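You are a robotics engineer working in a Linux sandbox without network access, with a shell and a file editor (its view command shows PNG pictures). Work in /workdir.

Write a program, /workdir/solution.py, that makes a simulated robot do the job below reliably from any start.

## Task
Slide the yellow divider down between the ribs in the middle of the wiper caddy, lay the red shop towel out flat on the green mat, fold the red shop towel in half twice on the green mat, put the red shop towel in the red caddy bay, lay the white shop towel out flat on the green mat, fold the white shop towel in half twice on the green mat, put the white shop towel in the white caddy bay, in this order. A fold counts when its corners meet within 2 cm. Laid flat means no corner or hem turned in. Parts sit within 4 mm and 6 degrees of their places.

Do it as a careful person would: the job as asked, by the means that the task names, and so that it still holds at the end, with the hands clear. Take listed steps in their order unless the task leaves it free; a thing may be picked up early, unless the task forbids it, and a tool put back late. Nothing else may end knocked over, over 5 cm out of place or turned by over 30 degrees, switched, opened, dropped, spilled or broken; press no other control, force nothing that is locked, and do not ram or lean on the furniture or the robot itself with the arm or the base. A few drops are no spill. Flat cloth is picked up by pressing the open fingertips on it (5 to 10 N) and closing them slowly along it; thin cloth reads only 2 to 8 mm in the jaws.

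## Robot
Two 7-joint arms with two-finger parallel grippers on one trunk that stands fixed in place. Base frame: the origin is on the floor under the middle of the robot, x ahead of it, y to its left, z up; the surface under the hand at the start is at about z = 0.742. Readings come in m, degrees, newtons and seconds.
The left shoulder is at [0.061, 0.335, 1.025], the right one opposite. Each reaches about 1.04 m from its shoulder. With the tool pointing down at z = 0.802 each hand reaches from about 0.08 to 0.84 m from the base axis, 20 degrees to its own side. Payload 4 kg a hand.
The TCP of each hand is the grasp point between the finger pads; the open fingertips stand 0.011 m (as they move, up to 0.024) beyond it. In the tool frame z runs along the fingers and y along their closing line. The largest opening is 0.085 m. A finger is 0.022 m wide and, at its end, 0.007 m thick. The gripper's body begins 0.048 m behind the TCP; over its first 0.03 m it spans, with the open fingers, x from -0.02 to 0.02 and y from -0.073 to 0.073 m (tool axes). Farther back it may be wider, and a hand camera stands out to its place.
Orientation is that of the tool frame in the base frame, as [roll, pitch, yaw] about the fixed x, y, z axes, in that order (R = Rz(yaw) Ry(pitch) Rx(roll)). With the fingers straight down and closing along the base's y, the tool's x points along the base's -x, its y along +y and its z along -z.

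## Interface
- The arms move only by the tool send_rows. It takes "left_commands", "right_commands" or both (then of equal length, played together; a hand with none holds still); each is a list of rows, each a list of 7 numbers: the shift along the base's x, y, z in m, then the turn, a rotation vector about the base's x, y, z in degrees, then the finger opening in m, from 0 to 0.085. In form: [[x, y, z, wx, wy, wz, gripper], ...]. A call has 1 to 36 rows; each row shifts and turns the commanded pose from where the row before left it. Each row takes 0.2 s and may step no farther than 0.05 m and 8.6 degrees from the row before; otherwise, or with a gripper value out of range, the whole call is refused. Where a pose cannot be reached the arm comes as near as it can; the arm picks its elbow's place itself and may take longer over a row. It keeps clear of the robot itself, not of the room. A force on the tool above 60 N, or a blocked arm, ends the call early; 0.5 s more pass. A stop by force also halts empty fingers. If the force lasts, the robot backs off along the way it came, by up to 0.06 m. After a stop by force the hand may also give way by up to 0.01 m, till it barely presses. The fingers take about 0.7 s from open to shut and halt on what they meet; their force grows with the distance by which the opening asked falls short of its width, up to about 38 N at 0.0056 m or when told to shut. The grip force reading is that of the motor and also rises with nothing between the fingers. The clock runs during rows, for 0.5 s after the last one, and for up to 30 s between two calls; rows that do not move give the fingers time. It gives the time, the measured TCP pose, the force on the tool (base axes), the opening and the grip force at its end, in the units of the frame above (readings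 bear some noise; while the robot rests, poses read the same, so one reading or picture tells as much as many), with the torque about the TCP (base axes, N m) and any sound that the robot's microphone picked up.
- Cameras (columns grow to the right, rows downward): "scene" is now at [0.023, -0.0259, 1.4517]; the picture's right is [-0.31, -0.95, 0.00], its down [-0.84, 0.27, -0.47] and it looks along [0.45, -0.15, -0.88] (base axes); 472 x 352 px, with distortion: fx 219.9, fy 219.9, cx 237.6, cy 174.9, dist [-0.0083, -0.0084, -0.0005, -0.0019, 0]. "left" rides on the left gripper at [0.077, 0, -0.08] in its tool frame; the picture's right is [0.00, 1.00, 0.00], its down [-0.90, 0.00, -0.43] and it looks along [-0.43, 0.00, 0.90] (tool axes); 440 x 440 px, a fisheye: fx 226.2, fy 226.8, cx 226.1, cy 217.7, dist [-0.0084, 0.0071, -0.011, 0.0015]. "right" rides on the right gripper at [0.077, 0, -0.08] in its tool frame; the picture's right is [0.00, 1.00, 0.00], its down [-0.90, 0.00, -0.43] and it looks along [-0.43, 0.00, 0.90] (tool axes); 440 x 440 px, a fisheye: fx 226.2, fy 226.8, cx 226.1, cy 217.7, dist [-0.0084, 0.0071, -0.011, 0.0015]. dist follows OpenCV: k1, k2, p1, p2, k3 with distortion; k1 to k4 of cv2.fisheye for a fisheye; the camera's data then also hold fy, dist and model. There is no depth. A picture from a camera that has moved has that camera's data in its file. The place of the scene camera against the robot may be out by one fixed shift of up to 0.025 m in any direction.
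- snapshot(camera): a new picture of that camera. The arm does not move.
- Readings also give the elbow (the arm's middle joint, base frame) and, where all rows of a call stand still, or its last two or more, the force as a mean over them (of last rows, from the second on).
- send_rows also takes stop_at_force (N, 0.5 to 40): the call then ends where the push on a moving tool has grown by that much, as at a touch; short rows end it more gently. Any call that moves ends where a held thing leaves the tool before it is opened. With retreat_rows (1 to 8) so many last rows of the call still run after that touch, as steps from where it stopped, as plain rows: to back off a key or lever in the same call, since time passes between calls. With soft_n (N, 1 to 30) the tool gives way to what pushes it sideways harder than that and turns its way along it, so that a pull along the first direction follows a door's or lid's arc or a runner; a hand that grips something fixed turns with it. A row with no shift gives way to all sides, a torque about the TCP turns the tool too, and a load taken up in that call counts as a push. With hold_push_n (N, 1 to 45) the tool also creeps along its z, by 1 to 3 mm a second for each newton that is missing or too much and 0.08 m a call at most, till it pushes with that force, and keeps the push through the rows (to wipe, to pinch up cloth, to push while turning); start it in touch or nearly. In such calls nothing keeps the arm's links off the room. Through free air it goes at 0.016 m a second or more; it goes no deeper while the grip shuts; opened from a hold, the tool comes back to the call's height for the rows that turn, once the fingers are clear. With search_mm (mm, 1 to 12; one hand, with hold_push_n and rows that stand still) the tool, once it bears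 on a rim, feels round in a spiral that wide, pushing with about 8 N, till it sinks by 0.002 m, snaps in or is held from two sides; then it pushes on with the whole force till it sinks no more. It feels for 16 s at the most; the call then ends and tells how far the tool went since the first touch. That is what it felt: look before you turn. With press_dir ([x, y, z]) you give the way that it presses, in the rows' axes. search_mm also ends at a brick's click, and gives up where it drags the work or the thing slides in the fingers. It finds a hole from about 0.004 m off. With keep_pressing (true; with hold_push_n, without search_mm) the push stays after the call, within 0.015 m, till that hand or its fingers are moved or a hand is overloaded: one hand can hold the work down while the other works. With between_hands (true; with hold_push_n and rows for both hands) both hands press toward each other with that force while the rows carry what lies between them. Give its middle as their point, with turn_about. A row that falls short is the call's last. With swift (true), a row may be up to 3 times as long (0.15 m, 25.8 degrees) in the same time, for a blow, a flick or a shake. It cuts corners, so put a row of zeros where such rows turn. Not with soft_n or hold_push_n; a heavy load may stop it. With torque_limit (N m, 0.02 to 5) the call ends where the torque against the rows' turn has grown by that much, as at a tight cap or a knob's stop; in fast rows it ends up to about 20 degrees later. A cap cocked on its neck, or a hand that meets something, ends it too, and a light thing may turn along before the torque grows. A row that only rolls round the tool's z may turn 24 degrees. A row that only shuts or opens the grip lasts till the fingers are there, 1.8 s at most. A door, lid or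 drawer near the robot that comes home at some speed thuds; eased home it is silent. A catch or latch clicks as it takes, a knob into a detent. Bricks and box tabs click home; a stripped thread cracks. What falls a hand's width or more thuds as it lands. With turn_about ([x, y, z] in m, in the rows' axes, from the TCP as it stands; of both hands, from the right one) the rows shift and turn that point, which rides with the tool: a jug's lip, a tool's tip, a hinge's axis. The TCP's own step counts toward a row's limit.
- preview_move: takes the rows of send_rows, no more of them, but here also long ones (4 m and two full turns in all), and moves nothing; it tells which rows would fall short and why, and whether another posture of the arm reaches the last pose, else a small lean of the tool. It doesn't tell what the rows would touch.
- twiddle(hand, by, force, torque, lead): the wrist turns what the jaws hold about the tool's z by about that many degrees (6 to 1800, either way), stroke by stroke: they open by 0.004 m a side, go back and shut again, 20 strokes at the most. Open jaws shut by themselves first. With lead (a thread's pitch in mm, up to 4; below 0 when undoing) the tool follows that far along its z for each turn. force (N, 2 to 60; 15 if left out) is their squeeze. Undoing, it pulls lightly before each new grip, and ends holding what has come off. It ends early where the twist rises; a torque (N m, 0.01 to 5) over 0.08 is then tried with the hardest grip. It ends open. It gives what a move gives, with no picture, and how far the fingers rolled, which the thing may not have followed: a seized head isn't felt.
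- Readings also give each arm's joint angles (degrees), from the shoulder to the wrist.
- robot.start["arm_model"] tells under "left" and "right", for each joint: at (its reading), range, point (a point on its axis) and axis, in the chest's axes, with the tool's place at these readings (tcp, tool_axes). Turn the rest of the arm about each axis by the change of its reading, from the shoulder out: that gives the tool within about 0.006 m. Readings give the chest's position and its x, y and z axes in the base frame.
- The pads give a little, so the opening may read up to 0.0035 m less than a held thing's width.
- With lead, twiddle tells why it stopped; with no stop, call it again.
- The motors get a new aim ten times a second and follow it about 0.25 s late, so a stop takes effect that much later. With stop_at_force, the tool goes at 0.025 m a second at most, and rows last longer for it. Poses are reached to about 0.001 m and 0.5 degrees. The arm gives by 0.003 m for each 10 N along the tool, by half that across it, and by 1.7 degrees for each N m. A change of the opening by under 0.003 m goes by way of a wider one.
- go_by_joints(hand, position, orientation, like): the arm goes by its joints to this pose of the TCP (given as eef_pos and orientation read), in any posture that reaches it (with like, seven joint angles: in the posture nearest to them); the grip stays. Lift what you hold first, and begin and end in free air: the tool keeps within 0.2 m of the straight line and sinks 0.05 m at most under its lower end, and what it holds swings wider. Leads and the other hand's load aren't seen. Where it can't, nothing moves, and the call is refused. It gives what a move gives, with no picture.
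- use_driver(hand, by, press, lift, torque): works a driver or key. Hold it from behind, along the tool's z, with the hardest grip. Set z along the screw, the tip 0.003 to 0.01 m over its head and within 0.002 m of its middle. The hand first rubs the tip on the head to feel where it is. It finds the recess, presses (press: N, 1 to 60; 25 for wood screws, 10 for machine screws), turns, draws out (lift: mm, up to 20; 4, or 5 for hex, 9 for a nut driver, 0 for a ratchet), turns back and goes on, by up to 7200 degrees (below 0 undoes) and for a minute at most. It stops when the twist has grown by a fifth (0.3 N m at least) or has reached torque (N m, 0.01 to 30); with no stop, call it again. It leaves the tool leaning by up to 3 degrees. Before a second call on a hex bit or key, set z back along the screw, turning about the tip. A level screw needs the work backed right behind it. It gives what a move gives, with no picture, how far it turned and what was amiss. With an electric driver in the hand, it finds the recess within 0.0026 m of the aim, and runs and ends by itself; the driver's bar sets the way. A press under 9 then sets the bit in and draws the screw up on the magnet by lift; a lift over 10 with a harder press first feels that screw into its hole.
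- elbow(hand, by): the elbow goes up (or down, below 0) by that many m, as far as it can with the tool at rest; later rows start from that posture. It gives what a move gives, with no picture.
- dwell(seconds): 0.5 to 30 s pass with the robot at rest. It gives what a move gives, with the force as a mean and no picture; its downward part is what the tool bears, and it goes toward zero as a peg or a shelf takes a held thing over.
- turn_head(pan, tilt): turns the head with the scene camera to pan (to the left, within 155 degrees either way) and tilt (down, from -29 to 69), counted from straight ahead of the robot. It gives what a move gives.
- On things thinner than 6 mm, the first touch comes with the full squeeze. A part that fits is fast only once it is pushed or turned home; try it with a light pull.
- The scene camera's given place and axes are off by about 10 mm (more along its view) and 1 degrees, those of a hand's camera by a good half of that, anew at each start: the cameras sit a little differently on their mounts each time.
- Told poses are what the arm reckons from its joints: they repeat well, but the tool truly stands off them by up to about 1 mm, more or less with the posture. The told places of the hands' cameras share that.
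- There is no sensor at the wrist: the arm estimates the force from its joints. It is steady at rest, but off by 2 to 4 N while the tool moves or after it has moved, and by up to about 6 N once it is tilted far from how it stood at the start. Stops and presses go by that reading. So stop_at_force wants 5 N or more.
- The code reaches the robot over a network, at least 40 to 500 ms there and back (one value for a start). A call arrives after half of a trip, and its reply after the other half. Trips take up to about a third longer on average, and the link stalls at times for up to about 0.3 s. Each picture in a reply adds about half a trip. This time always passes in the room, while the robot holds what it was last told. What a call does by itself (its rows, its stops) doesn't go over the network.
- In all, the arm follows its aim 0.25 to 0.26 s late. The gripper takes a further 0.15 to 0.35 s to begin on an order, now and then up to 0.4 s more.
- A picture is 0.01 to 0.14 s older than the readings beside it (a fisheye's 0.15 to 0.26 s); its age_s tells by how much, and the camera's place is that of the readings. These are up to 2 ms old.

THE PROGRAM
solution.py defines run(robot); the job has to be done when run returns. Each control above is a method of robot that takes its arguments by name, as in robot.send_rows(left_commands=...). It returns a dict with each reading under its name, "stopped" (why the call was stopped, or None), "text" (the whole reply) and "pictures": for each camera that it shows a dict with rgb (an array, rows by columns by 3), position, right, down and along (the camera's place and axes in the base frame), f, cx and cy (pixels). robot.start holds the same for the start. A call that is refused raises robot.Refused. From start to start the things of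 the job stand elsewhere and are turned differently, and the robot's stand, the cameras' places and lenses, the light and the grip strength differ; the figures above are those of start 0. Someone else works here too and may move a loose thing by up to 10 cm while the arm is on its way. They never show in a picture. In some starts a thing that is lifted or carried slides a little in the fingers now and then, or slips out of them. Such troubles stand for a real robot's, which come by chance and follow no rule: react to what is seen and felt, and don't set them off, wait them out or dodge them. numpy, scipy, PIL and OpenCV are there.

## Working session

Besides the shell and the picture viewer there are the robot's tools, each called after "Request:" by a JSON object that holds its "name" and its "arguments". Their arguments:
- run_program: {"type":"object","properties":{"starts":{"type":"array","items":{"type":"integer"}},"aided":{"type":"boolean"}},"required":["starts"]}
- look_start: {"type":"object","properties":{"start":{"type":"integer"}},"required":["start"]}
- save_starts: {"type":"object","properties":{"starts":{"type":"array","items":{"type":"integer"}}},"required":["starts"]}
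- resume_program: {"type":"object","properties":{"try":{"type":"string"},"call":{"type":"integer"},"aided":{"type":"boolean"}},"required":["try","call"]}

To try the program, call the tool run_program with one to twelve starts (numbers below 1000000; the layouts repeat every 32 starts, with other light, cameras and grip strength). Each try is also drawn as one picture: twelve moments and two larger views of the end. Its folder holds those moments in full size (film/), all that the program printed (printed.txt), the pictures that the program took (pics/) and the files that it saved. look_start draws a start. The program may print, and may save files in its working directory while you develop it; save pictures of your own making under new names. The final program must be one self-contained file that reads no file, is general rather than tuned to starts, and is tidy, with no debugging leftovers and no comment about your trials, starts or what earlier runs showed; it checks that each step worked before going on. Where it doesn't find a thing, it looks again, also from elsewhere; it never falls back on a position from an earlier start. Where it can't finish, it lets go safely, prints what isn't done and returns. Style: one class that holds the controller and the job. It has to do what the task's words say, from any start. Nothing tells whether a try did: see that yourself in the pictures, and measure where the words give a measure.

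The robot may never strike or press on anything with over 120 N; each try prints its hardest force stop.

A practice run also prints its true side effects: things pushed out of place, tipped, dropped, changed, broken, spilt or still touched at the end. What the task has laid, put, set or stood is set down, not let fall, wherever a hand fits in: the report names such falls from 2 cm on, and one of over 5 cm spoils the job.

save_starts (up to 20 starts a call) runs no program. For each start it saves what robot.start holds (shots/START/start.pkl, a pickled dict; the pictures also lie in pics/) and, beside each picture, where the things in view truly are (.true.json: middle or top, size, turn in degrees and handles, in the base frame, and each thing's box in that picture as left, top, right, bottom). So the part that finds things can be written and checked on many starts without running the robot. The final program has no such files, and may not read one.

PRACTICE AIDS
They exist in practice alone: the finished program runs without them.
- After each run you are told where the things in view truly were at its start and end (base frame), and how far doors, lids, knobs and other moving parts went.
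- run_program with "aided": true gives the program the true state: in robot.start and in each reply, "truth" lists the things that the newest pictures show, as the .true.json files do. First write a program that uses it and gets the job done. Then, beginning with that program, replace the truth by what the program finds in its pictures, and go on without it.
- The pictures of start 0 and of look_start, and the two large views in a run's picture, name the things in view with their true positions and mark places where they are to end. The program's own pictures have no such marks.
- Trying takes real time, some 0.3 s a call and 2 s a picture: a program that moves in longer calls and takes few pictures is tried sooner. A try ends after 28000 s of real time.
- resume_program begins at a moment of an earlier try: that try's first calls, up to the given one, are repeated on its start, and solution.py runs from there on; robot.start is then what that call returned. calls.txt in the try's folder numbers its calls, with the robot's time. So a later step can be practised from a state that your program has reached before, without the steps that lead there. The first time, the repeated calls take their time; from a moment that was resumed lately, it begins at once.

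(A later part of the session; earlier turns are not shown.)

```bash
cd /workdir && ls && wc -l src/*.py dev/*.py && cat src/00_head.py src/10_motion.py src/20_camera.py
```

```text
__pycache__
crop.py
dev
f1.py
lg.sh
mk.sh
mont.py
pics
runs
shots
show_truth.py
sm.sh
solution.py
src
ss.py
st.py
start0
tv.py
    68 src/00_head.py
   172 src/10_motion.py
   153 src/20_camera.py
    91 src/30_mat.py
   100 src/40_divider.py
   158 src/41_divider.py
    86 src/50_towel.py
   197 src/60_spread.py
    45 src/70_fold.py
    16 dev/cam.py
    35 dev/colors.py
    84 dev/devbase.py
    16 dev/e1.py
    59 dev/e10.py
    48 dev/e11.py
    70 dev/e12.py
    19 dev/e2.py
    41 dev/e3.py
    21 dev/e4.py
    75 dev/e5.py
    47 dev/e6.py
    13 dev/e7.py
    28 dev/e8.py
    41 dev/e9.py
    84 dev/lib0.py
    22 dev/off.py
    20 dev/reach.py
    12 dev/state.py
     4 dev/which.py
  1825 total
"""Fits the divider into the wiper caddy, then spreads, folds and stows both shop towels."""
import itertools

import cv2
import numpy as np
from scipy.ndimage import gaussian_filter1d
from scipy.optimize import least_squares
from scipy.spatial.transform import Rotation

HANDS = ("left", "right")
SIDE = {"left": 1.0, "right": -1.0}
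OTHER = {"left": "right", "right": "left"}

# The robot (m). A pose is [x, y, z, yaw, lean x, lean y, opening]: the yaw turns the hand that
# points straight down, and the lean (degrees) tips its wrist toward +x or +y.
SHOULDER = np.array([0.06, 0.33, 1.025])
WRIST_TO_TCP = 0.31
WRIST_RANGE = (0.275, 0.718)
POINTING_DOWN = Rotation.from_euler("xyz", [180, 0, 180], degrees=True)
PARKED_JOINTS = [-30.0, 21.0, 0.0, 87.0, 0.0, 72.0, 120.0]
OPEN = 0.085
FINGERTIP = 0.024
FINGER_WIDTH = 0.022

# The things (m).
MAT_Z = 0.742
TABLE_Z = MAT_Z - 0.002
TRAVEL_Z = MAT_Z + 0.13
MAT_SIZE = np.array([0.365, 0.4])
TOWEL_SIDE = 0.298
TOUCH_Z = MAT_Z + FINGERTIP + 0.003
PINCH_GAP = 0.045
WIDE_GAP = 0.045
DIVIDER_SIZE = np.array([0.194, 0.006, 0.06])
DIVIDER_CORNERS = np.array(list(itertools.product((-0.5, 0.5), repeat=3))) * DIVIDER_SIZE
# How freely a fit shifts (m) and turns (degrees) the divider on its length, thickness and height.
STANDING = np.array([0.03, 0.03, 0.0003, 0.2, 0.2, 10.0])
LYING = np.array([0.03, 0.001, 0.03, 0.3, 10.0, 0.3])
HELD = np.array([0.02, 0.003, 0.0001, 0.1, 0.05, 1.0])
SEATED = np.array([0.003, 0.0005, 0.02, 0.1, 3.0, 0.1])
CADDY_FLOOR_Z = TABLE_Z + 0.004
CADDY_RIM_Z = TABLE_Z + 0.045
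SEATED_Z = CADDY_FLOOR_Z + DIVIDER_SIZE[2] / 2
CADDY_SIZE = np.array([0.4, 0.204])
BAY_OFFSET = 0.1
LABEL_SIZE = np.array([0.165, 0.17])

# Colours as log(R/G) and log(B/G), counted from the table top's.
TABLE_TINT = np.array([0.2, -0.28])
TINTS = (("table", (0.0, 0.0)), ("green", (-0.57, 0.04)), ("red", (0.5, 0.22)),
         ("white", (-0.18, 0.26)), ("yellow", (0.03, -0.8)), ("yellow", (-0.17, -0.27)))


class TowelJob:
    """Moves the two arms, reads their cameras and does the job step by step.

    A step that goes wrong raises RuntimeError; the caller makes the hands safe and tries again.
    """

    def __init__(self, robot):
        self.robot = robot
        self.now = robot.start
        self.aim = {hand: self.measured(hand, 0.0, OPEN) for hand in HANDS}
        self.mount_error = {hand: np.zeros(6) for hand in HANDS}
        self.survey = []
        self.mat = None
        self.caddy = None

    # ------------------------------------------------------------------ poses

    @staticmethod
    def rotation(pose):
        lean = Rotation.from_rotvec([-pose[5], pose[4], 0.0], degrees=True)
        return lean * Rotation.from_euler("z", pose[3], degrees=True) * POINTING_DOWN

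    @staticmethod
    def unit(degrees):
        return np.array([np.cos(np.radians(degrees)), np.sin(np.radians(degrees))])

    @staticmethod
    def bearing(vector):
        return float(np.degrees(np.arctan2(vector[1], vector[0])))

    @staticmethod
    def nearest_turn(angle, to, period=360.0):
        return angle + period * np.round((to - angle) / period)

    @staticmethod
    def altered(pose, by=(0.0, 0.0, 0.0), z=None, gap=None):
        pose = np.array(pose, float)
        pose[:len(by)] += by
        if z is not None:
            pose[2] = z
        if gap is not None:
            pose[6] = gap
        return pose

    def pose_of(self, at, rotation, near_yaw, gap):
        up = -rotation.apply([0.0, 0.0, 1.0])
        lean = np.degrees(np.arccos(np.clip(up[2], -1, 1))) * up[:2] / (np.hypot(*up[:2]) + 1e-12)
        pose = np.r_[at, 0.0, lean, gap]
        yaw = (self.rotation(pose).inv() * rotation).as_rotvec(degrees=True)[2]
        pose[3] = self.nearest_turn(-yaw, near_yaw)
        return pose

    def measured(self, hand, near_yaw=None, gap=None):
        rotation = Rotation.from_euler("xyz", self.now[hand + "_orientation"], degrees=True)
        if near_yaw is None:
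            near_yaw, gap = self.aim[hand][3], self.aim[hand][6]
        return self.pose_of(self.now[hand + "_eef_pos"], rotation, near_yaw, gap)

    def shortfall(self, hand, pose):
        """The shift that brings the wrist of this pose into the range that the arm serves."""
        arm = pose[:3] - self.rotation(pose).apply([0.0, 0.0, WRIST_TO_TCP]) - SHOULDER * [1.0, SIDE[hand], 1.0]
        length = np.linalg.norm(arm)
        return arm * (np.clip(length, *WRIST_RANGE) / length - 1.0)

    def overreach(self, hand, pose):
        return np.linalg.norm(self.shortfall(hand, pose))

    def within_reach(self, hand, pose):
        shift = self.shortfall(hand, pose)
        return self.altered(pose, by=shift * max(1.0 - 0.006 / (np.linalg.norm(shift) + 1e-9), 0.0))

    def reach(self, hand, at, yaw, gap, lean=(0.0, 0.0), pivot=FINGERTIP):
        """An upright hand at `at`, leaned as far as it takes about a point `pivot` below its TCP."""
        inward = SHOULDER[:2] * [1.0, SIDE[hand]] - np.asarray(at[:2])
        inward /= np.linalg.norm(inward)
        poses = []
        for more in sorted(range(-20, 46), key=abs):
            pose = np.r_[at, yaw, lean + more * inward, gap]
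            pose[:3] -= self.rotation(pose).apply([0.0, 0.0, pivot]) + [0.0, 0.0, pivot]
            if not self.overreach(hand, pose):
                return pose
            poses.append(pose)
        return min(poses, key=lambda pose: self.overreach(hand, pose))

    def gap(self, hand):
        return self.now[hand + "_finger_gap"]

    def force(self, hand):
        return np.array(self.now[hand + "_wrist_force"])

    # ------------------------------------------------------------------ moving

    def plan(self, legs):
        """Cuts legs into rows of poses. A leg holds a pose for each hand that moves, and may hold
        `step` (m a row), `rows` (the least number) and `ramp` (the opening changes gradually)."""
        hands = [hand for hand in HANDS if any(hand in leg for leg in legs)]
        tracks = {hand: [self.aim[hand]] for hand in hands}
        for leg in legs:
            ends = {hand: (tracks[hand][-1], leg.get(hand, tracks[hand][-1])) for hand in hands}
            count = leg.get("rows", 1)
            for start, end in ends.values():
                turn = abs(end[3] - start[3]) + np.linalg.norm(end[4:6] - start[4:6])
                count = max(count, np.linalg.norm(end[:3] - start[:3]) / leg.get("step", 0.042),
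                            turn / 8.2)
            count = int(np.ceil(count))
            for hand, (start, end) in ends.items():
                for pose in np.linspace(start, end, count + 1)[1:]:
                    pose = self.within_reach(hand, pose) if hand in leg else pose
                    tracks[hand].append(pose if leg.get("ramp") else self.altered(pose, gap=end[6]))
        return tracks

    def rows_of(self, track):
        return [[*map(float, end[:3] - start[:3]),
                 *map(float, (self.rotation(end) * self.rotation(start).inv()).as_rotvec(degrees=True)),
                 float(np.clip(end[6], 0.0, OPEN))] for start, end in zip(track, track[1:])]

    def attempt(self, *legs, **options):
        """Plays the legs, and tells whether they were played to their end."""
        tracks = self.plan(legs)
        for first in range(0, len(next(iter(tracks.values()))) - 1, 36):
            parts = {hand: track[first:first + 37] for hand, track in tracks.items()}
            rows = {hand + "_commands": self.rows_of(part) for hand, part in parts.items()}
            self.now = self.robot.send_rows(**rows, **options)
            cut = bool(self.now["stopped"]) or "out of reach" in self.now["text"]
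            for hand, part in parts.items():
                self.follow(hand, part, cut, "hold_push_n" in options)
            if cut:
                return False
        return True

    def follow(self, hand, track, cut, pushed):
        """Keeps the aim in step with the robot's own commanded pose."""
        if cut:
            here = np.array(self.now[hand + "_eef_pos"])
            rotation = Rotation.from_euler("xyz", self.now[hand + "_orientation"], degrees=True)
            reached = min(track, key=lambda pose: np.linalg.norm(pose[:3] - here)
                          + 0.1 * (self.rotation(pose) * rotation.inv()).magnitude())
            self.aim[hand] = self.measured(hand, reached[3], reached[6])
            return
        self.aim[hand] = track[-1].copy()
        actual = self.measured(hand)
        if pushed:
            self.aim[hand][2] = actual[2] - 0.0003 * self.force(hand)[2]
        elif np.linalg.norm(self.force(hand)) < 3.5:
            if np.linalg.norm(actual[:3] - self.aim[hand][:3]) > 0.002:
                self.aim[hand][:3] = actual[:3]
            if np.linalg.norm(actual[3:6] - self.aim[hand][3:6]) > 0.8:
                self.aim[hand][3:6] = actual[3:6]

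    def move(self, *legs, **options):
        if not self.attempt(*legs, **options):
            raise RuntimeError(self.now["stopped"] or "a pose was out of reach")

    def parking(self, hand):
        """A pose out of the other arm's way."""
        return self.reach(hand, [0.45, 0.55 * SIDE[hand], MAT_Z + 0.27], 90.0 * SIDE[hand], OPEN)

    def unwind(self, hand):
        """Parks the hand by way of its joints, which brings the arm into its roomiest posture."""
        pose = self.parking(hand)
        orientation = self.rotation(pose).as_euler("xyz", degrees=True)
        try:
            self.now = self.robot.go_by_joints(hand=hand, position=pose[:3].tolist(),
                                               orientation=orientation.tolist(), like=PARKED_JOINTS)
        except self.robot.Refused:
            return
        self.aim[hand] = self.measured(hand, pose[3], self.aim[hand][6])

    def fly(self, settle=0, **goals):
        """Takes empty hands to their goals, rising clear of the things on the table first."""
        for last in (False, True):
            low = [hand for hand in goals if self.aim[hand][2] < TRAVEL_Z - 0.01]
            legs = [{hand: self.altered(self.aim[hand], z=TRAVEL_Z) for hand in low}] if low else []
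            legs.append({hand: self.altered(goal, z=max(goal[2], TRAVEL_Z)) for hand, goal in goals.items()})
            if any(goal[2] < TRAVEL_Z for goal in goals.values()):
                legs.append({**goals, "step": 0.03})
            if settle:
                legs.append({**goals, "rows": settle})
            if self.attempt(*legs):
                return
            if last or self.now["stopped"]:
                raise RuntimeError(self.now["stopped"] or "a pose was out of reach")
            self.attempt({hand: self.altered(self.aim[hand], z=max(self.aim[hand][2], TRAVEL_Z + 0.08))
                          for hand in goals})
            for hand in goals:
                self.unwind(hand)

    # ------------------------------------------------------------------ cameras

    def shoot(self, camera):
        return self.view_of(camera, self.robot.snapshot(camera=camera)["pictures"][camera])

    def view_of(self, camera, picture):
        """A picture with its camera's place, the pixels that show the room, and their tints."""
        view = dict(picture, camera=camera,
                    axes=np.array([picture["right"], picture["down"], picture["along"]], float))
        rgb = cv2.GaussianBlur(np.asarray(picture["rgb"], np.float32), (0, 0), 0.7)
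        rows, columns = np.indices(rgb.shape[:2])
        free = np.ones(rgb.shape[:2], bool)
        if camera != "scene":
            aside, gap = np.abs(columns - picture["cx"]), self.gap(camera)
            free = (rows < 243) | ((aside < max(1300 * gap - 50, 600 * gap - 8)) & (rows < 345))
            free |= (aside > 48 + 950 * gap) & (rows < 285)
            free &= np.hypot(columns - picture["cx"], rows - picture["cy"]) < 240
        free[:2], free[-2:], free[:, :2], free[:, -2:] = False, False, False, False
        view["image"], view["free"] = rgb, free
        view["table"] = self.table_colour(view)
        return view

    @staticmethod
    def tint(rgb):
        logs = np.log(np.maximum(rgb, 0.0) + 3.0)
        return logs[..., [0, 2]] - logs[..., [1]]

    def table_colour(self, view):
        """The table top's colour in this picture, the reference for all other colours."""
        rgb = view["image"][view["free"] & (view["image"][..., 1] > 50)]
        tints, centre = self.tint(rgb), TABLE_TINT
        for radius in (0.2, 0.12, 0.08):
            near = np.linalg.norm(tints - centre, axis=1) < radius
            if near.sum() < 200:
                return 130.0 * np.exp([centre[0], 0.0, centre[1]])
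            centre = np.median(tints[near], axis=0)
        return np.median(rgb[near], axis=0)

    def placed(self, view, error=None):
        """The camera's place and axes, with the error of its mount taken out."""
        if error is None:
            error = self.mount_error.get(view["camera"], np.zeros(6))
        return (view["position"] + error[:3] @ view["axes"],
                Rotation.from_rotvec(error[3:]).as_matrix() @ view["axes"])

    def project(self, view, points):
        position, axes = self.placed(view)
        x, y, z = np.moveaxis((np.asarray(points, float) - position) @ axes.T, -1, 0)
        k = view["dist"]
        if view["model"] == "fisheye":
            radius = np.hypot(x, y) + 1e-12
            angle = np.arctan2(radius, z)
            scale = angle * np.polyval([k[3], k[2], k[1], k[0], 1.0], angle ** 2) / radius
        else:
            z = np.maximum(z, 1e-6)
            scale = np.polyval([k[1], k[0], 1.0], np.minimum((x * x + y * y) / z ** 2, 2.5)) / z
        return np.stack([view["cx"] + view["f"] * x * scale, view["cy"] + view["fy"] * y * scale], -1)

    def rays(self, view, pixels, error=None):
        """The place of a hand's camera and the directions in which it sees these pixels."""
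        position, axes = self.placed(view, error)
        offset = (np.asarray(pixels, float) - [view["cx"], view["cy"]]) / [view["f"], view["fy"]]
        radius = np.linalg.norm(offset, axis=-1, keepdims=True) + 1e-12
        angle, k = radius, view["dist"]
        for _ in range(5):
            angle = radius / np.polyval([k[3], k[2], k[1], k[0], 1.0], angle ** 2)
        return position, np.concatenate([offset / radius * np.sin(angle), np.cos(angle)], -1) @ axes

    def on_level(self, view, pixels, z, error=None):
        position, directions = self.rays(view, pixels, error)
        return position[:2] + directions[..., :2] * (z - position[2]) / directions[..., 2:]

    @staticmethod
    def read(view, pixels):
        """Colours (over the table's) at a 2D array of pixels, and where they show the room."""
        u, v = np.moveaxis(pixels.astype(np.float32), -1, 0)
        rgb = cv2.remap(view["image"], u, v, cv2.INTER_LINEAR)
        seen = cv2.remap(view["free"].astype(np.uint8), u, v, cv2.INTER_NEAREST) > 0
        return rgb * (130.0 / view["table"]), seen

    def sample(self, view, points):
        return self.read(view, self.project(view, points))

    def top_view(self, view, centre, half, z, cell):
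        """The picture as a map of the level z: its colours, what is seen, and the cells' places."""
        steps = np.arange(-half, half, cell)
        places = np.stack(np.meshgrid(centre[0] + steps, centre[1] + steps, indexing="ij"), -1)
        rgb, seen = self.sample(view, np.dstack([places, np.full(places.shape[:2], z)]))
        return rgb, seen, places

    def mask_of(self, rgb, colour):
        tints = self.tint(rgb)
        nearest = np.argmin([np.linalg.norm(tints - tint, axis=-1) for _, tint in TINTS], axis=0)
        return np.array([name == colour for name, _ in TINTS])[nearest] & (rgb.max(axis=-1) > 40)

    @staticmethod
    def patches(mask, least=1):
        """The connected parts of a mask with their holes filled, the largest first."""
        contours, _ = cv2.findContours(mask.astype(np.uint8), cv2.RETR_EXTERNAL, cv2.CHAIN_APPROX_NONE)
        contours = sorted((c for c in contours if cv2.contourArea(c) >= least),
                          key=cv2.contourArea, reverse=True)
        return [cv2.drawContours(np.zeros(mask.shape, np.uint8), [c], -1, 1, -1) > 0 for c in contours]

    def box_of(self, points, near_turn=0.0):
        """Middle, size and turn of the least rectangle round the points, turned about as given."""
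        _, _, turn = cv2.minAreaRect(np.asarray(points, np.float32) * 1000)
        turn = self.nearest_turn(turn, near_turn, 90.0)
        axes = np.array([self.unit(turn), self.unit(turn + 90)])
        low, high = (points @ axes.T).min(axis=0), (points @ axes.T).max(axis=0)
        return (low + high) / 2 @ axes, high - low, turn

    def sharpen(self, view, pixels, across):
        """Moves pixels along `across` onto the edge there. Gives those that lie on a clear edge,
        and the colours beyond it."""
        across = across / (np.linalg.norm(across, axis=1, keepdims=True) + 1e-12)
        offsets = np.linspace(-4.0, 4.0, 33)
        rgb, seen = self.read(view, pixels[:, None] + offsets[:, None] * across[:, None])
        near, far = rgb[:, :4].mean(axis=1), rgb[:, -4:].mean(axis=1)
        contrast = np.linalg.norm(far - near, axis=1)
        clear = seen.all(axis=1) & (contrast > 25)
        share = np.einsum("ijk,ik->ij", rgb - near[:, None], far - near)[clear] / contrast[clear, None] ** 2
        crossing = [np.interp(0.5, np.maximum.accumulate(row), offsets) for row in share]
        return pixels[clear] + np.reshape(crossing, (-1, 1)) * across[clear], far[clear]

    def border(self, view, mask, every=1):
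        """The pixels on the outer border of a mask of the picture, and the colours beyond them."""
        contours, _ = cv2.findContours(mask.astype(np.uint8), cv2.RETR_EXTERNAL, cv2.CHAIN_APPROX_NONE)
        pixels = [contour[::every, 0] for contour in contours if len(contour) > 12]
        if not pixels:
            return np.zeros((0, 2)), np.zeros((0, 3))
        u, v = np.vstack(pixels).T
        down, right = np.gradient(cv2.GaussianBlur(mask.astype(np.float32), (0, 0), 2.0))
        return self.sharpen(view, np.stack([u, v], -1).astype(float), -np.stack([right[v, u], down[v, u]], -1))

    def coloured(self, view, colour):
        """The mask of the picture's pixels that have this colour."""
        return self.mask_of(view["image"] * (130.0 / view["table"]), colour) & view["free"]

    def outside_box(self, points, box, size):
        """How far level points lie outside a rectangle (x, y, turn); below 0 inside it."""
        axes = np.array([self.unit(box[2]), self.unit(box[2] + 90)])
        return (np.abs((points - box[:2]) @ axes.T) - np.asarray(size) / 2).max(axis=-1)

    def looking_at(self, hand, target, height, yaw=None):
        """The pose whose camera stands `height` above the mat's level, over the target."""
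        yaw = 90.0 * SIDE[hand] if yaw is None else yaw
        at = np.asarray(target[:2]) + (0.077 - 0.03 * height) * self.unit(yaw)
        return self.reach(hand, [*at, MAT_Z + height - 0.08], yaw, OPEN, pivot=height - 0.08)

    def look(self, hand, pose):
        self.fly(settle=2, **{hand: pose, OTHER[hand]: self.parking(OTHER[hand])})
        return self.shoot(hand)
```

```bash
cd /workdir && cat src/30_mat.py src/40*.py src/41*.py
```

```text
    # ------------------------------------------------------------------ the mat

    def mat_in(self, view):
        """Middle and turn of the green patch that best matches the mat, or None."""
        cell = 0.005
        rgb, seen, places = self.top_view(view, (0.6, 0.0), 0.7, MAT_Z, cell)
        table = self.mask_of(rgb, "table") & seen
        for patch in self.patches(self.mask_of(rgb, "green") & seen, 0.4 * MAT_SIZE.prod() / cell ** 2):
            middle, size, turn = self.box_of(places[patch])
            rim = (cv2.dilate(patch.astype(np.uint8), np.ones((7, 7))) > 0) & ~patch & seen
            if np.abs(size - MAT_SIZE).max() < 0.05 and table[rim].mean() > 0.4:
                return np.r_[middle, turn]
        return None

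    def find_mat(self):
        for camera in ("scene", "right", "left"):
            self.mat = self.mat_in(self.view_of(camera, self.robot.start["pictures"][camera]))
            if self.mat is not None:
                return
        for hand, y in itertools.product(("right", "left"), (0.1, -0.05, 0.3)):
            self.fly(**{hand: self.looking_at(hand, (0.52, y * SIDE[hand]), 0.42),
                        OTHER[hand]: self.parking(OTHER[hand])})
            for camera in (hand, "scene"):
                self.mat = self.mat_in(self.shoot(camera))
                if self.mat is not None:
                    return
        raise RuntimeError("the green mat was not found")

    def on_mat(self, ahead, left):
        return self.mat[:2] + ahead * self.unit(self.mat[2]) + left * self.unit(self.mat[2] + 90)

    def search(self, finder, name, views=()):
        """What `finder` finds in these views or, failing that, in new ones from all round the mat."""
        for view in views:
            found = finder(view)
            if found is not None:
                return found
        for hand, ahead, aside, yaw in (("right", 0.05, 0.0, 0), ("right", 0.05, 0.3, 90),
                                        ("left", 0.05, 0.3, 90), ("right", 0.2, 0.1, 90),
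                                        ("left", 0.2, 0.1, 90), ("left", -0.05, 0.0, 0)):
            pose = self.looking_at(hand, self.on_mat(ahead, aside * SIDE[hand]), 0.38, yaw * SIDE[hand])
            found = finder(self.look(hand, pose))
            if found is not None:
                return found
        raise RuntimeError(f"the {name} was not found")

    def look_down_on(self, place, height, finder, name):
        """Looks from above at a thing thought to be there, and follows it if it is elsewhere."""
        for _ in range(3):
            hand = "right" if place[1] < self.mat[1] + 0.15 else "left"
            view = self.look(hand, self.looking_at(hand, place, height))
            found = self.search(finder, name, [view])
            seen_at = np.atleast_2d(found[0] if isinstance(found, tuple) else found)[:, :2].mean(axis=0)
            if np.linalg.norm(seen_at - place[:2]) < 0.17 * height:
                break
            place = seen_at
        return view, found

    def calibrate(self, hand):
        """Finds how the hand's camera sits on its mount, from several views of the mat's edges."""
        views = []
        for yaw, height, ahead, aside in ((0, 0.33, -0.03, 0.03), (170, 0.3, -0.02, 0.05),
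                                          (130, 0.22, -0.1, 0.12), (90, 0.33, 0.0, 0.03)):
            pose = self.looking_at(hand, self.on_mat(ahead, aside * SIDE[hand]), height, yaw * SIDE[hand])
            views.append(self.look(hand, pose))
            if len(views) == 1 and self.mat_in(views[0]) is not None:
                self.mat = self.mat_in(views[0])
        self.fit_mount(hand, views)
        self.survey += views

    def fit_mount(self, hand, views):
        edges = []
        for view in views:
            pixels, beyond = self.border(view, self.coloured(view, "green"), every=6)
            edges.append(pixels[self.mask_of(beyond, "table")])

        def off_edge(guess):
            points = [self.on_level(view, pixels, MAT_Z, guess[:6]) for view, pixels in zip(views, edges)]
            return self.outside_box(np.vstack(points), guess[6:9], guess[9:])

        guess = np.r_[self.mount_error[hand], self.mat, MAT_SIZE]
        for span in (0.04, 0.004):
            near = np.abs(off_edge(guess)) < span
            if near.sum() < 150:
                raise RuntimeError("too little of the mat's edge was seen")
            fit = least_squares(lambda x: 1000 * np.r_[off_edge(x)[near], 0.05 * x[:3], 0.03 * x[3:6],
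                                                       3.0 * (x[9:] - MAT_SIZE)],
                                guess, loss="soft_l1", f_scale=0.4, x_scale="jac")
            guess = fit.x
        self.mount_error[hand], self.mat = guess[:6], guess[6:9]
        return fit

    # ------------------------------------------------------------------ seeing caddy and divider

    def caddy_in(self, view):
        """The caddy's middle and the bearing of its red bay, from the bays' labels, or None."""
        cell = 0.004
        rgb, seen, places = self.top_view(view, self.mat, 0.72, CADDY_FLOOR_Z, cell)
        pale = self.mask_of(rgb, "white") & seen
        bare = (self.mask_of(rgb, "table") | self.mask_of(rgb, "green")) & seen
        for patch in self.patches(self.mask_of(rgb, "red") & seen, 0.3 * LABEL_SIZE.prod() / cell ** 2):
            rim = (cv2.dilate(patch.astype(np.uint8), np.ones((7, 7))) > 0) & ~patch & seen
            middle, _, turn = self.box_of(places[patch])
            scores = {}
            for way in turn + 90.0 * np.arange(4):
                other = np.r_[middle - 1.8 * BAY_OFFSET * self.unit(way), way]
                area = self.outside_box(places, other, (0.16, 0.08)) < 0
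                scores[way] = np.mean((pale & (rgb[..., 1] > 140))[area]) - 5 * np.mean(bare[area])
            way = max(scores, key=scores.get)
            if pale[rim].mean() > 0.5 and scores[way] > 0.15:
                along = places[patch] @ self.unit(way)
                back = middle @ self.unit(way) - along.min() + BAY_OFFSET - LABEL_SIZE[0] / 2
                return np.r_[middle - back * self.unit(way), way]
        return None

    def fit_caddy(self, view, caddy):
        """Refines the caddy's pose on the edges of its labels, seen from above."""
        def off_label(points, guess):
            return np.min([self.outside_box(points, guess[:3] + np.r_[bay * self.unit(guess[2]), 0.0],
                                            LABEL_SIZE + guess[3]) for bay in (-BAY_OFFSET, BAY_OFFSET)], axis=0)

        guess = np.r_[caddy, 0.0]
        pixels, _ = self.border(view, self.coloured(view, "red"), every=2)
        for span in (0.03, 0.004, 0.002):
            points = self.on_level(view, pixels, CADDY_FLOOR_Z)
            points = points[np.abs(off_label(points, guess)) < span]
            if len(points) < 40:
                raise RuntimeError("the caddy's labels were not seen well")
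            guess = least_squares(lambda x: 1000 * np.r_[off_label(points, x), 3.0 * x[3]], guess,
                                  loss="soft_l1", f_scale=0.3, x_scale="jac").x
            pixels = self.label_edges(view, guess[:3])
        return guess[:3]

    def label_edges(self, view, caddy):
        spots, ways = [], []
        for bay, side in itertools.product((-BAY_OFFSET, BAY_OFFSET), range(4)):
            outward, along = self.unit(caddy[2] + 90 * side), self.unit(caddy[2] + 90 * side + 90)
            if side % 2 or outward @ self.unit(caddy[2]) * bay < 0:
                middle = caddy[:2] + bay * self.unit(caddy[2]) + outward * LABEL_SIZE[side % 2] / 2
                for offset in np.linspace(-0.075, 0.075, 15 if side % 2 else 50):
                    spots.append([*(middle + offset * along), CADDY_FLOOR_Z])
                    ways.append([*(0.001 * outward), 0.0])
        pixels = self.project(view, spots)
        pixels, beyond = self.sharpen(view, pixels, self.project(view, np.add(spots, ways)) - pixels)
        return pixels[~self.mask_of(beyond, "yellow")]

    @staticmethod
    def off_divider(plate, position, directions):
        """The angles by which sight lines pass outside the divider. A plate is its middle and its
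        rotation, whose axes run along its length, its thickness and its height."""
        sights = plate[0] + plate[1].apply(DIVIDER_CORNERS) - position
        normals = np.cross(sights[:, None], sights[None])[~np.eye(8, dtype=bool)]
        normals /= np.linalg.norm(normals, axis=1, keepdims=True) + 1e-15
        return (directions @ normals[(normals @ sights.T < 1e-9).all(axis=1)].T).max(axis=-1)

    def fit_divider(self, view, plate, slack):
        """Fits the plate to the yellow outline; `slack` tells how freely it shifts and turns along
        its axes. Gives the plate and the share by which it covers the yellow of the picture."""
        def moved(x):
            return plate[0] + plate[1].apply(x[:3] * slack[:3]), \
                plate[1] * Rotation.from_rotvec(x[3:6] * slack[3:], degrees=True)

        rows, columns = np.indices(view["free"].shape)
        position, grid = self.rays(view, np.dstack([columns, rows]))
        region = self.off_divider(plate, position, grid) < 0.2
        yellow = self.coloured(view, "yellow") & region
        pixels, beyond = self.border(view, yellow)
        _, directions = self.rays(view, pixels[beyond.max(axis=1) > 75])
        if len(directions) < 40:
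            return plate, 0.0
        x = least_squares(lambda x: np.r_[view["f"] * self.off_divider(moved(x), position, directions) - x[6], x],
                          np.zeros(7), loss="soft_l1", f_scale=0.4).x
        lit = (view["image"] * (130.0 / view["table"])).max(axis=-1) > 75
        model = (view["f"] * self.off_divider(moved(x), position, grid) < 1.0) & view["free"] & (lit | yellow)
        return moved(x), (model & yellow).sum() / (model | yellow).sum()

    def divider_in(self, view):
        """The divider's plate, standing or lying, or None."""
        cell = 0.003
        rgb, seen, places = self.top_view(view, self.mat, 0.66, SEATED_Z, cell)
        best = (None, 0.7)
        for patch in self.patches(self.mask_of(rgb, "yellow") & seen, 20)[:2]:
            middle, size, turn = self.box_of(places[patch])
            turn += 90.0 * (size[1] > size[0])
            for lying, end in itertools.product((False, True), (0.0, -0.5, 0.5)):
                at = np.r_[middle + end * (DIVIDER_SIZE[0] - size.max()) * self.unit(turn), SEATED_Z]
                if lying:
                    at = np.r_[self.on_level(view, self.project(view, at), MAT_Z + 0.003), MAT_Z + 0.003]
                plate = at, Rotation.from_euler("xz", [90.0 * lying, turn], degrees=True)
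                best = max(best, self.fit_divider(view, plate, LYING if lying else STANDING), key=lambda fit: fit[1])
        return best[0]

    # ------------------------------------------------------------------ fitting the divider

    def locate_caddy(self):
        rough = self.search(self.caddy_in, "caddy", self.survey[::-1]) if self.caddy is None else self.caddy
        self.caddy = self.fit_caddy(*self.look_down_on(rough, 0.24, self.caddy_in, "caddy"))

    def locate_divider(self):
        rough = self.search(self.divider_in, "divider", self.survey[::-1])
        return self.look_down_on(rough[0], 0.25, self.divider_in, "divider")[1]

    def holding(self, middle, yaw, tilt, offset, gap=0.0):
        """The pose that holds a standing divider, leaning along it and off its middle by so much."""
        height = middle[2] + DIVIDER_SIZE[2] / 2 - 0.009 + 0.00022 * tilt
        return np.r_[middle[:2] + offset * self.unit(yaw), height, yaw, tilt * self.unit(yaw), gap]

    def choose_hold(self, plate):
        """The hand, yaw, tilt and offset that reach both the divider and its slot. Where it is out
        of reach head on, the jaws come at it a little askew and its loose rest turns along."""
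        slot = np.r_[self.caddy[:2], SEATED_Z]
        choices = []
        for hand, way, tilt, offset, askew in itertools.product(
                HANDS, (90, 230), (0, 15, 30, 40, 47, 54), (0.0, 0.02, 0.035, 0.05), range(-24, 25, 3)):
            yaw = self.nearest_turn(self.bearing(plate[1].as_matrix()[:, 0]), way * SIDE[hand], 180) + askew
            final = self.nearest_turn(self.caddy[2] + 90, yaw, 180)
            beyond = max(self.overreach(hand, self.holding(plate[0], yaw, tilt, offset)),
                         self.overreach(hand, self.holding(slot, final, tilt, offset)))
            cost = 4000 * max(beyond - 0.006, 0.0) + 300 * beyond + abs(askew) + 0.1 * tilt + 100 * offset
            cost += 2 * (hand == "left") + 3 * (abs(yaw) > 180) + 100 * (abs(final) > 285)
            choices.append((cost, hand, yaw, tilt, offset))
        return min(choices)[1:]

    def grip(self, hand, pose):
        """Shuts the jaws on the divider with their full force."""
        for _ in range(3):
            self.attempt({hand: self.altered(pose, gap=0.0), "rows": 3})
            if 0.003 < self.gap(hand) < 0.0075 and self.now[hand + "_grasp_force"] > 15:
                return
            self.attempt({hand: self.altered(pose, gap=0.016), "rows": 2})
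        raise RuntimeError("the jaws did not close on the divider")

    def pick_divider(self, plate):
        """Takes the standing divider and lifts it; gives the hand and the tilt and offset of its hold."""
        for _ in range(4):
            hand, yaw, tilt, offset = self.choose_hold(plate)
            pose = self.holding(plate[0], yaw, tilt, offset, gap=0.045)
            over = self.altered(pose, by=np.r_[-0.012 * self.unit(self.bearing(pose[:2])), 0.045])
            self.fly(settle=2, **{hand: over, OTHER[hand]: self.parking(OTHER[hand])})
            seen, share = self.fit_divider(self.shoot(hand), plate, STANDING)
            if share > 0.7 and np.linalg.norm(seen[0] - plate[0]) < 0.008:
                break
            plate = self.locate_divider()
        else:
            raise RuntimeError("the divider was not where it had been seen")
        pose = self.holding(seen[0], yaw, tilt, offset, gap=0.045)
        self.move({hand: self.altered(pose, by=[0.0, 0.0, 0.03]), "step": 0.015})
        self.move({hand: pose, "step": 0.005}, stop_at_force=15)
        self.move({hand: self.altered(pose, gap=0.014), "rows": 2, "ramp": True})
        self.grip(hand, pose)
        self.move({hand: self.altered(self.aim[hand], by=[0.0, 0.0, 0.056]), "step": 0.012})
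        return hand, tilt, offset

    def held_plate(self, hand, view, tilt, offset):
        """The divider as the camera of the holding hand sees it, and how far along it has slid."""
        pose = self.measured(hand)
        middle = pose[:3] - self.holding(np.zeros(3), pose[3], tilt, offset)[:3]
        turn = Rotation.from_euler("z", pose[3], degrees=True)
        fits = [self.fit_divider(view, (middle + turn.apply([slid, 0.0, 0.0]), turn), HELD)
                for slid in (0.0, 0.012, 0.03)]
        plate, share = max(fits, key=lambda fit: fit[1])
        if share < 0.5 or self.gap(hand) < 0.003:
            raise RuntimeError("the divider is not in the hand")
        return plate, (plate[0] - middle) @ turn.apply([1.0, 0.0, 0.0])

    def level_divider(self, hand, tilt, offset):
        """Stands the divider on the mat between the loosened jaws and takes a new, square hold."""
        middle = np.r_[self.on_mat(0.0, 0.05 * SIDE[hand]), MAT_Z + DIVIDER_SIZE[2] / 2]
        pose = self.holding(middle, self.aim[hand][3], tilt, offset)
        high = max(self.aim[hand][2], pose[2] + 0.075)
        self.move({hand: self.altered(self.aim[hand], z=high), "step": 0.02},
                  {hand: self.altered(pose, z=high), "step": 0.03})
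        self.attempt({hand: self.altered(pose, by=[0.0, 0.0, -0.012]), "step": 0.005}, stop_at_force=10)
        self.attempt({hand: self.altered(self.aim[hand], gap=0.012), "rows": 4})
        self.attempt({hand: self.altered(pose, gap=0.012), "step": 0.005})
        self.grip(hand, pose)
        self.move({hand: self.altered(self.aim[hand], by=[0.0, 0.0, 0.054]), "step": 0.02})

    def line_up(self, hand, tilt, offset, slid, nudge):
        """Hovers with the divider over its slot, corrected by sight. False if it slid in the jaws."""
        yaw = self.nearest_turn(self.caddy[2] + 90, self.aim[hand][3], 180)
        middle = np.r_[self.caddy[:2] - slid * self.unit(yaw), SEATED_Z + 0.048]
        pose = self.holding(middle, yaw, tilt, offset)
        self.move({hand: self.altered(pose, by=[0.0, 0.0, 0.008]), "step": 0.03})
        for _ in range(4):
            self.move({hand: pose, "step": 0.01}, {"rows": 2})
            view = self.shoot(hand)
            plate, now_slid = self.held_plate(hand, view, tilt, offset)
            if abs(now_slid - slid) > 0.0015:
                return False
            rough = self.caddy_in(view)
            if rough is not None and self.label_share(view, self.caddy) < 0.9:
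                self.caddy = rough
            self.caddy = self.fit_caddy(view, self.caddy)
            shift = self.caddy[:2] + nudge * self.unit(self.caddy[2]) - plate[0][:2]
            turn = self.nearest_turn(self.caddy[2] + 90 - self.bearing(plate[1].as_matrix()[:, 0]), 0.0, 180)
            middle[:2] += shift
            yaw += turn
            pose = self.holding(middle, yaw, tilt, offset)
            if np.linalg.norm(shift) < 0.0025 and abs(turn) < 1.0:
                self.move({hand: pose})
                return True
        raise RuntimeError("the divider could not be lined up with its slot")

    def label_share(self, view, caddy):
        """The share of the red label's place that looks red."""
        rgb, seen, places = self.top_view(view, caddy, 0.25, CADDY_FLOOR_Z, 0.004)
        label = np.r_[caddy[:2] + BAY_OFFSET * self.unit(caddy[2]), caddy[2]]
        area = (self.outside_box(places, label, LABEL_SIZE) < 0) & seen
        red = np.any(self.patches(self.mask_of(rgb, "red") & seen) or [~area], axis=0)
        return red[area].sum() / max(area.sum(), 1)

    def slide_in(self, hand, tilt, offset, slid):
        """Lowers the divider between the ribs; backs out again if it catches on them."""
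        hover = self.aim[hand].copy()
        if self.attempt({hand: self.altered(hover, by=[0.0, 0.0, -0.02]), "step": 0.002}, stop_at_force=8):
            if abs(self.held_plate(hand, self.shoot(hand), tilt, offset)[1] - slid) < 0.0015:
                self.attempt({hand: self.altered(hover, by=[0.0, 0.0, -0.052]), "step": 0.004}, stop_at_force=12)
                if self.aim[hand][2] < hover[2] - 0.045:
                    return True
        self.move({hand: self.altered(self.aim[hand], z=hover[2] + 0.008), "step": 0.008})
        return False

    def divider_is_seated(self):
        view = self.look("right", self.looking_at("right", self.caddy[:2] - [0.07, 0.0], 0.28))
        self.caddy = self.fit_caddy(view, self.caddy)
        home = np.r_[self.caddy[:2], SEATED_Z], Rotation.from_euler("z", self.caddy[2] + 90, degrees=True)
        plate, share = self.fit_divider(view, home, SEATED)
        shift = np.abs(home[1].inv().apply(plate[0] - home[0]))
        turn = np.degrees((home[1].inv() * plate[1]).magnitude())
        return share > 0.7 and shift.max() < 0.005 and turn < 3.0

    def insert_divider(self):
        self.locate_caddy()
        hand, tilt, offset = self.pick_divider(self.locate_divider())
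        slid = self.held_plate(hand, self.shoot(hand), tilt, offset)[1]
        square = abs(slid) < 0.003
        for nudge in (0.0, 0.0, 0.0007, -0.0007, 0.0014, -0.0014, 0.0):
            if not square:
                self.level_divider(hand, tilt, offset)
                slid = self.held_plate(hand, self.shoot(hand), tilt, offset)[1]
            square = self.line_up(hand, tilt, offset, slid, nudge)
            if square and self.slide_in(hand, tilt, offset, slid):
                break
        else:
            raise RuntimeError("the divider did not go between the ribs")
        self.attempt({hand: self.altered(self.aim[hand], gap=0.04), "rows": 3})
        if not self.divider_is_seated():
            raise RuntimeError("the divider does not sit in its place")
```

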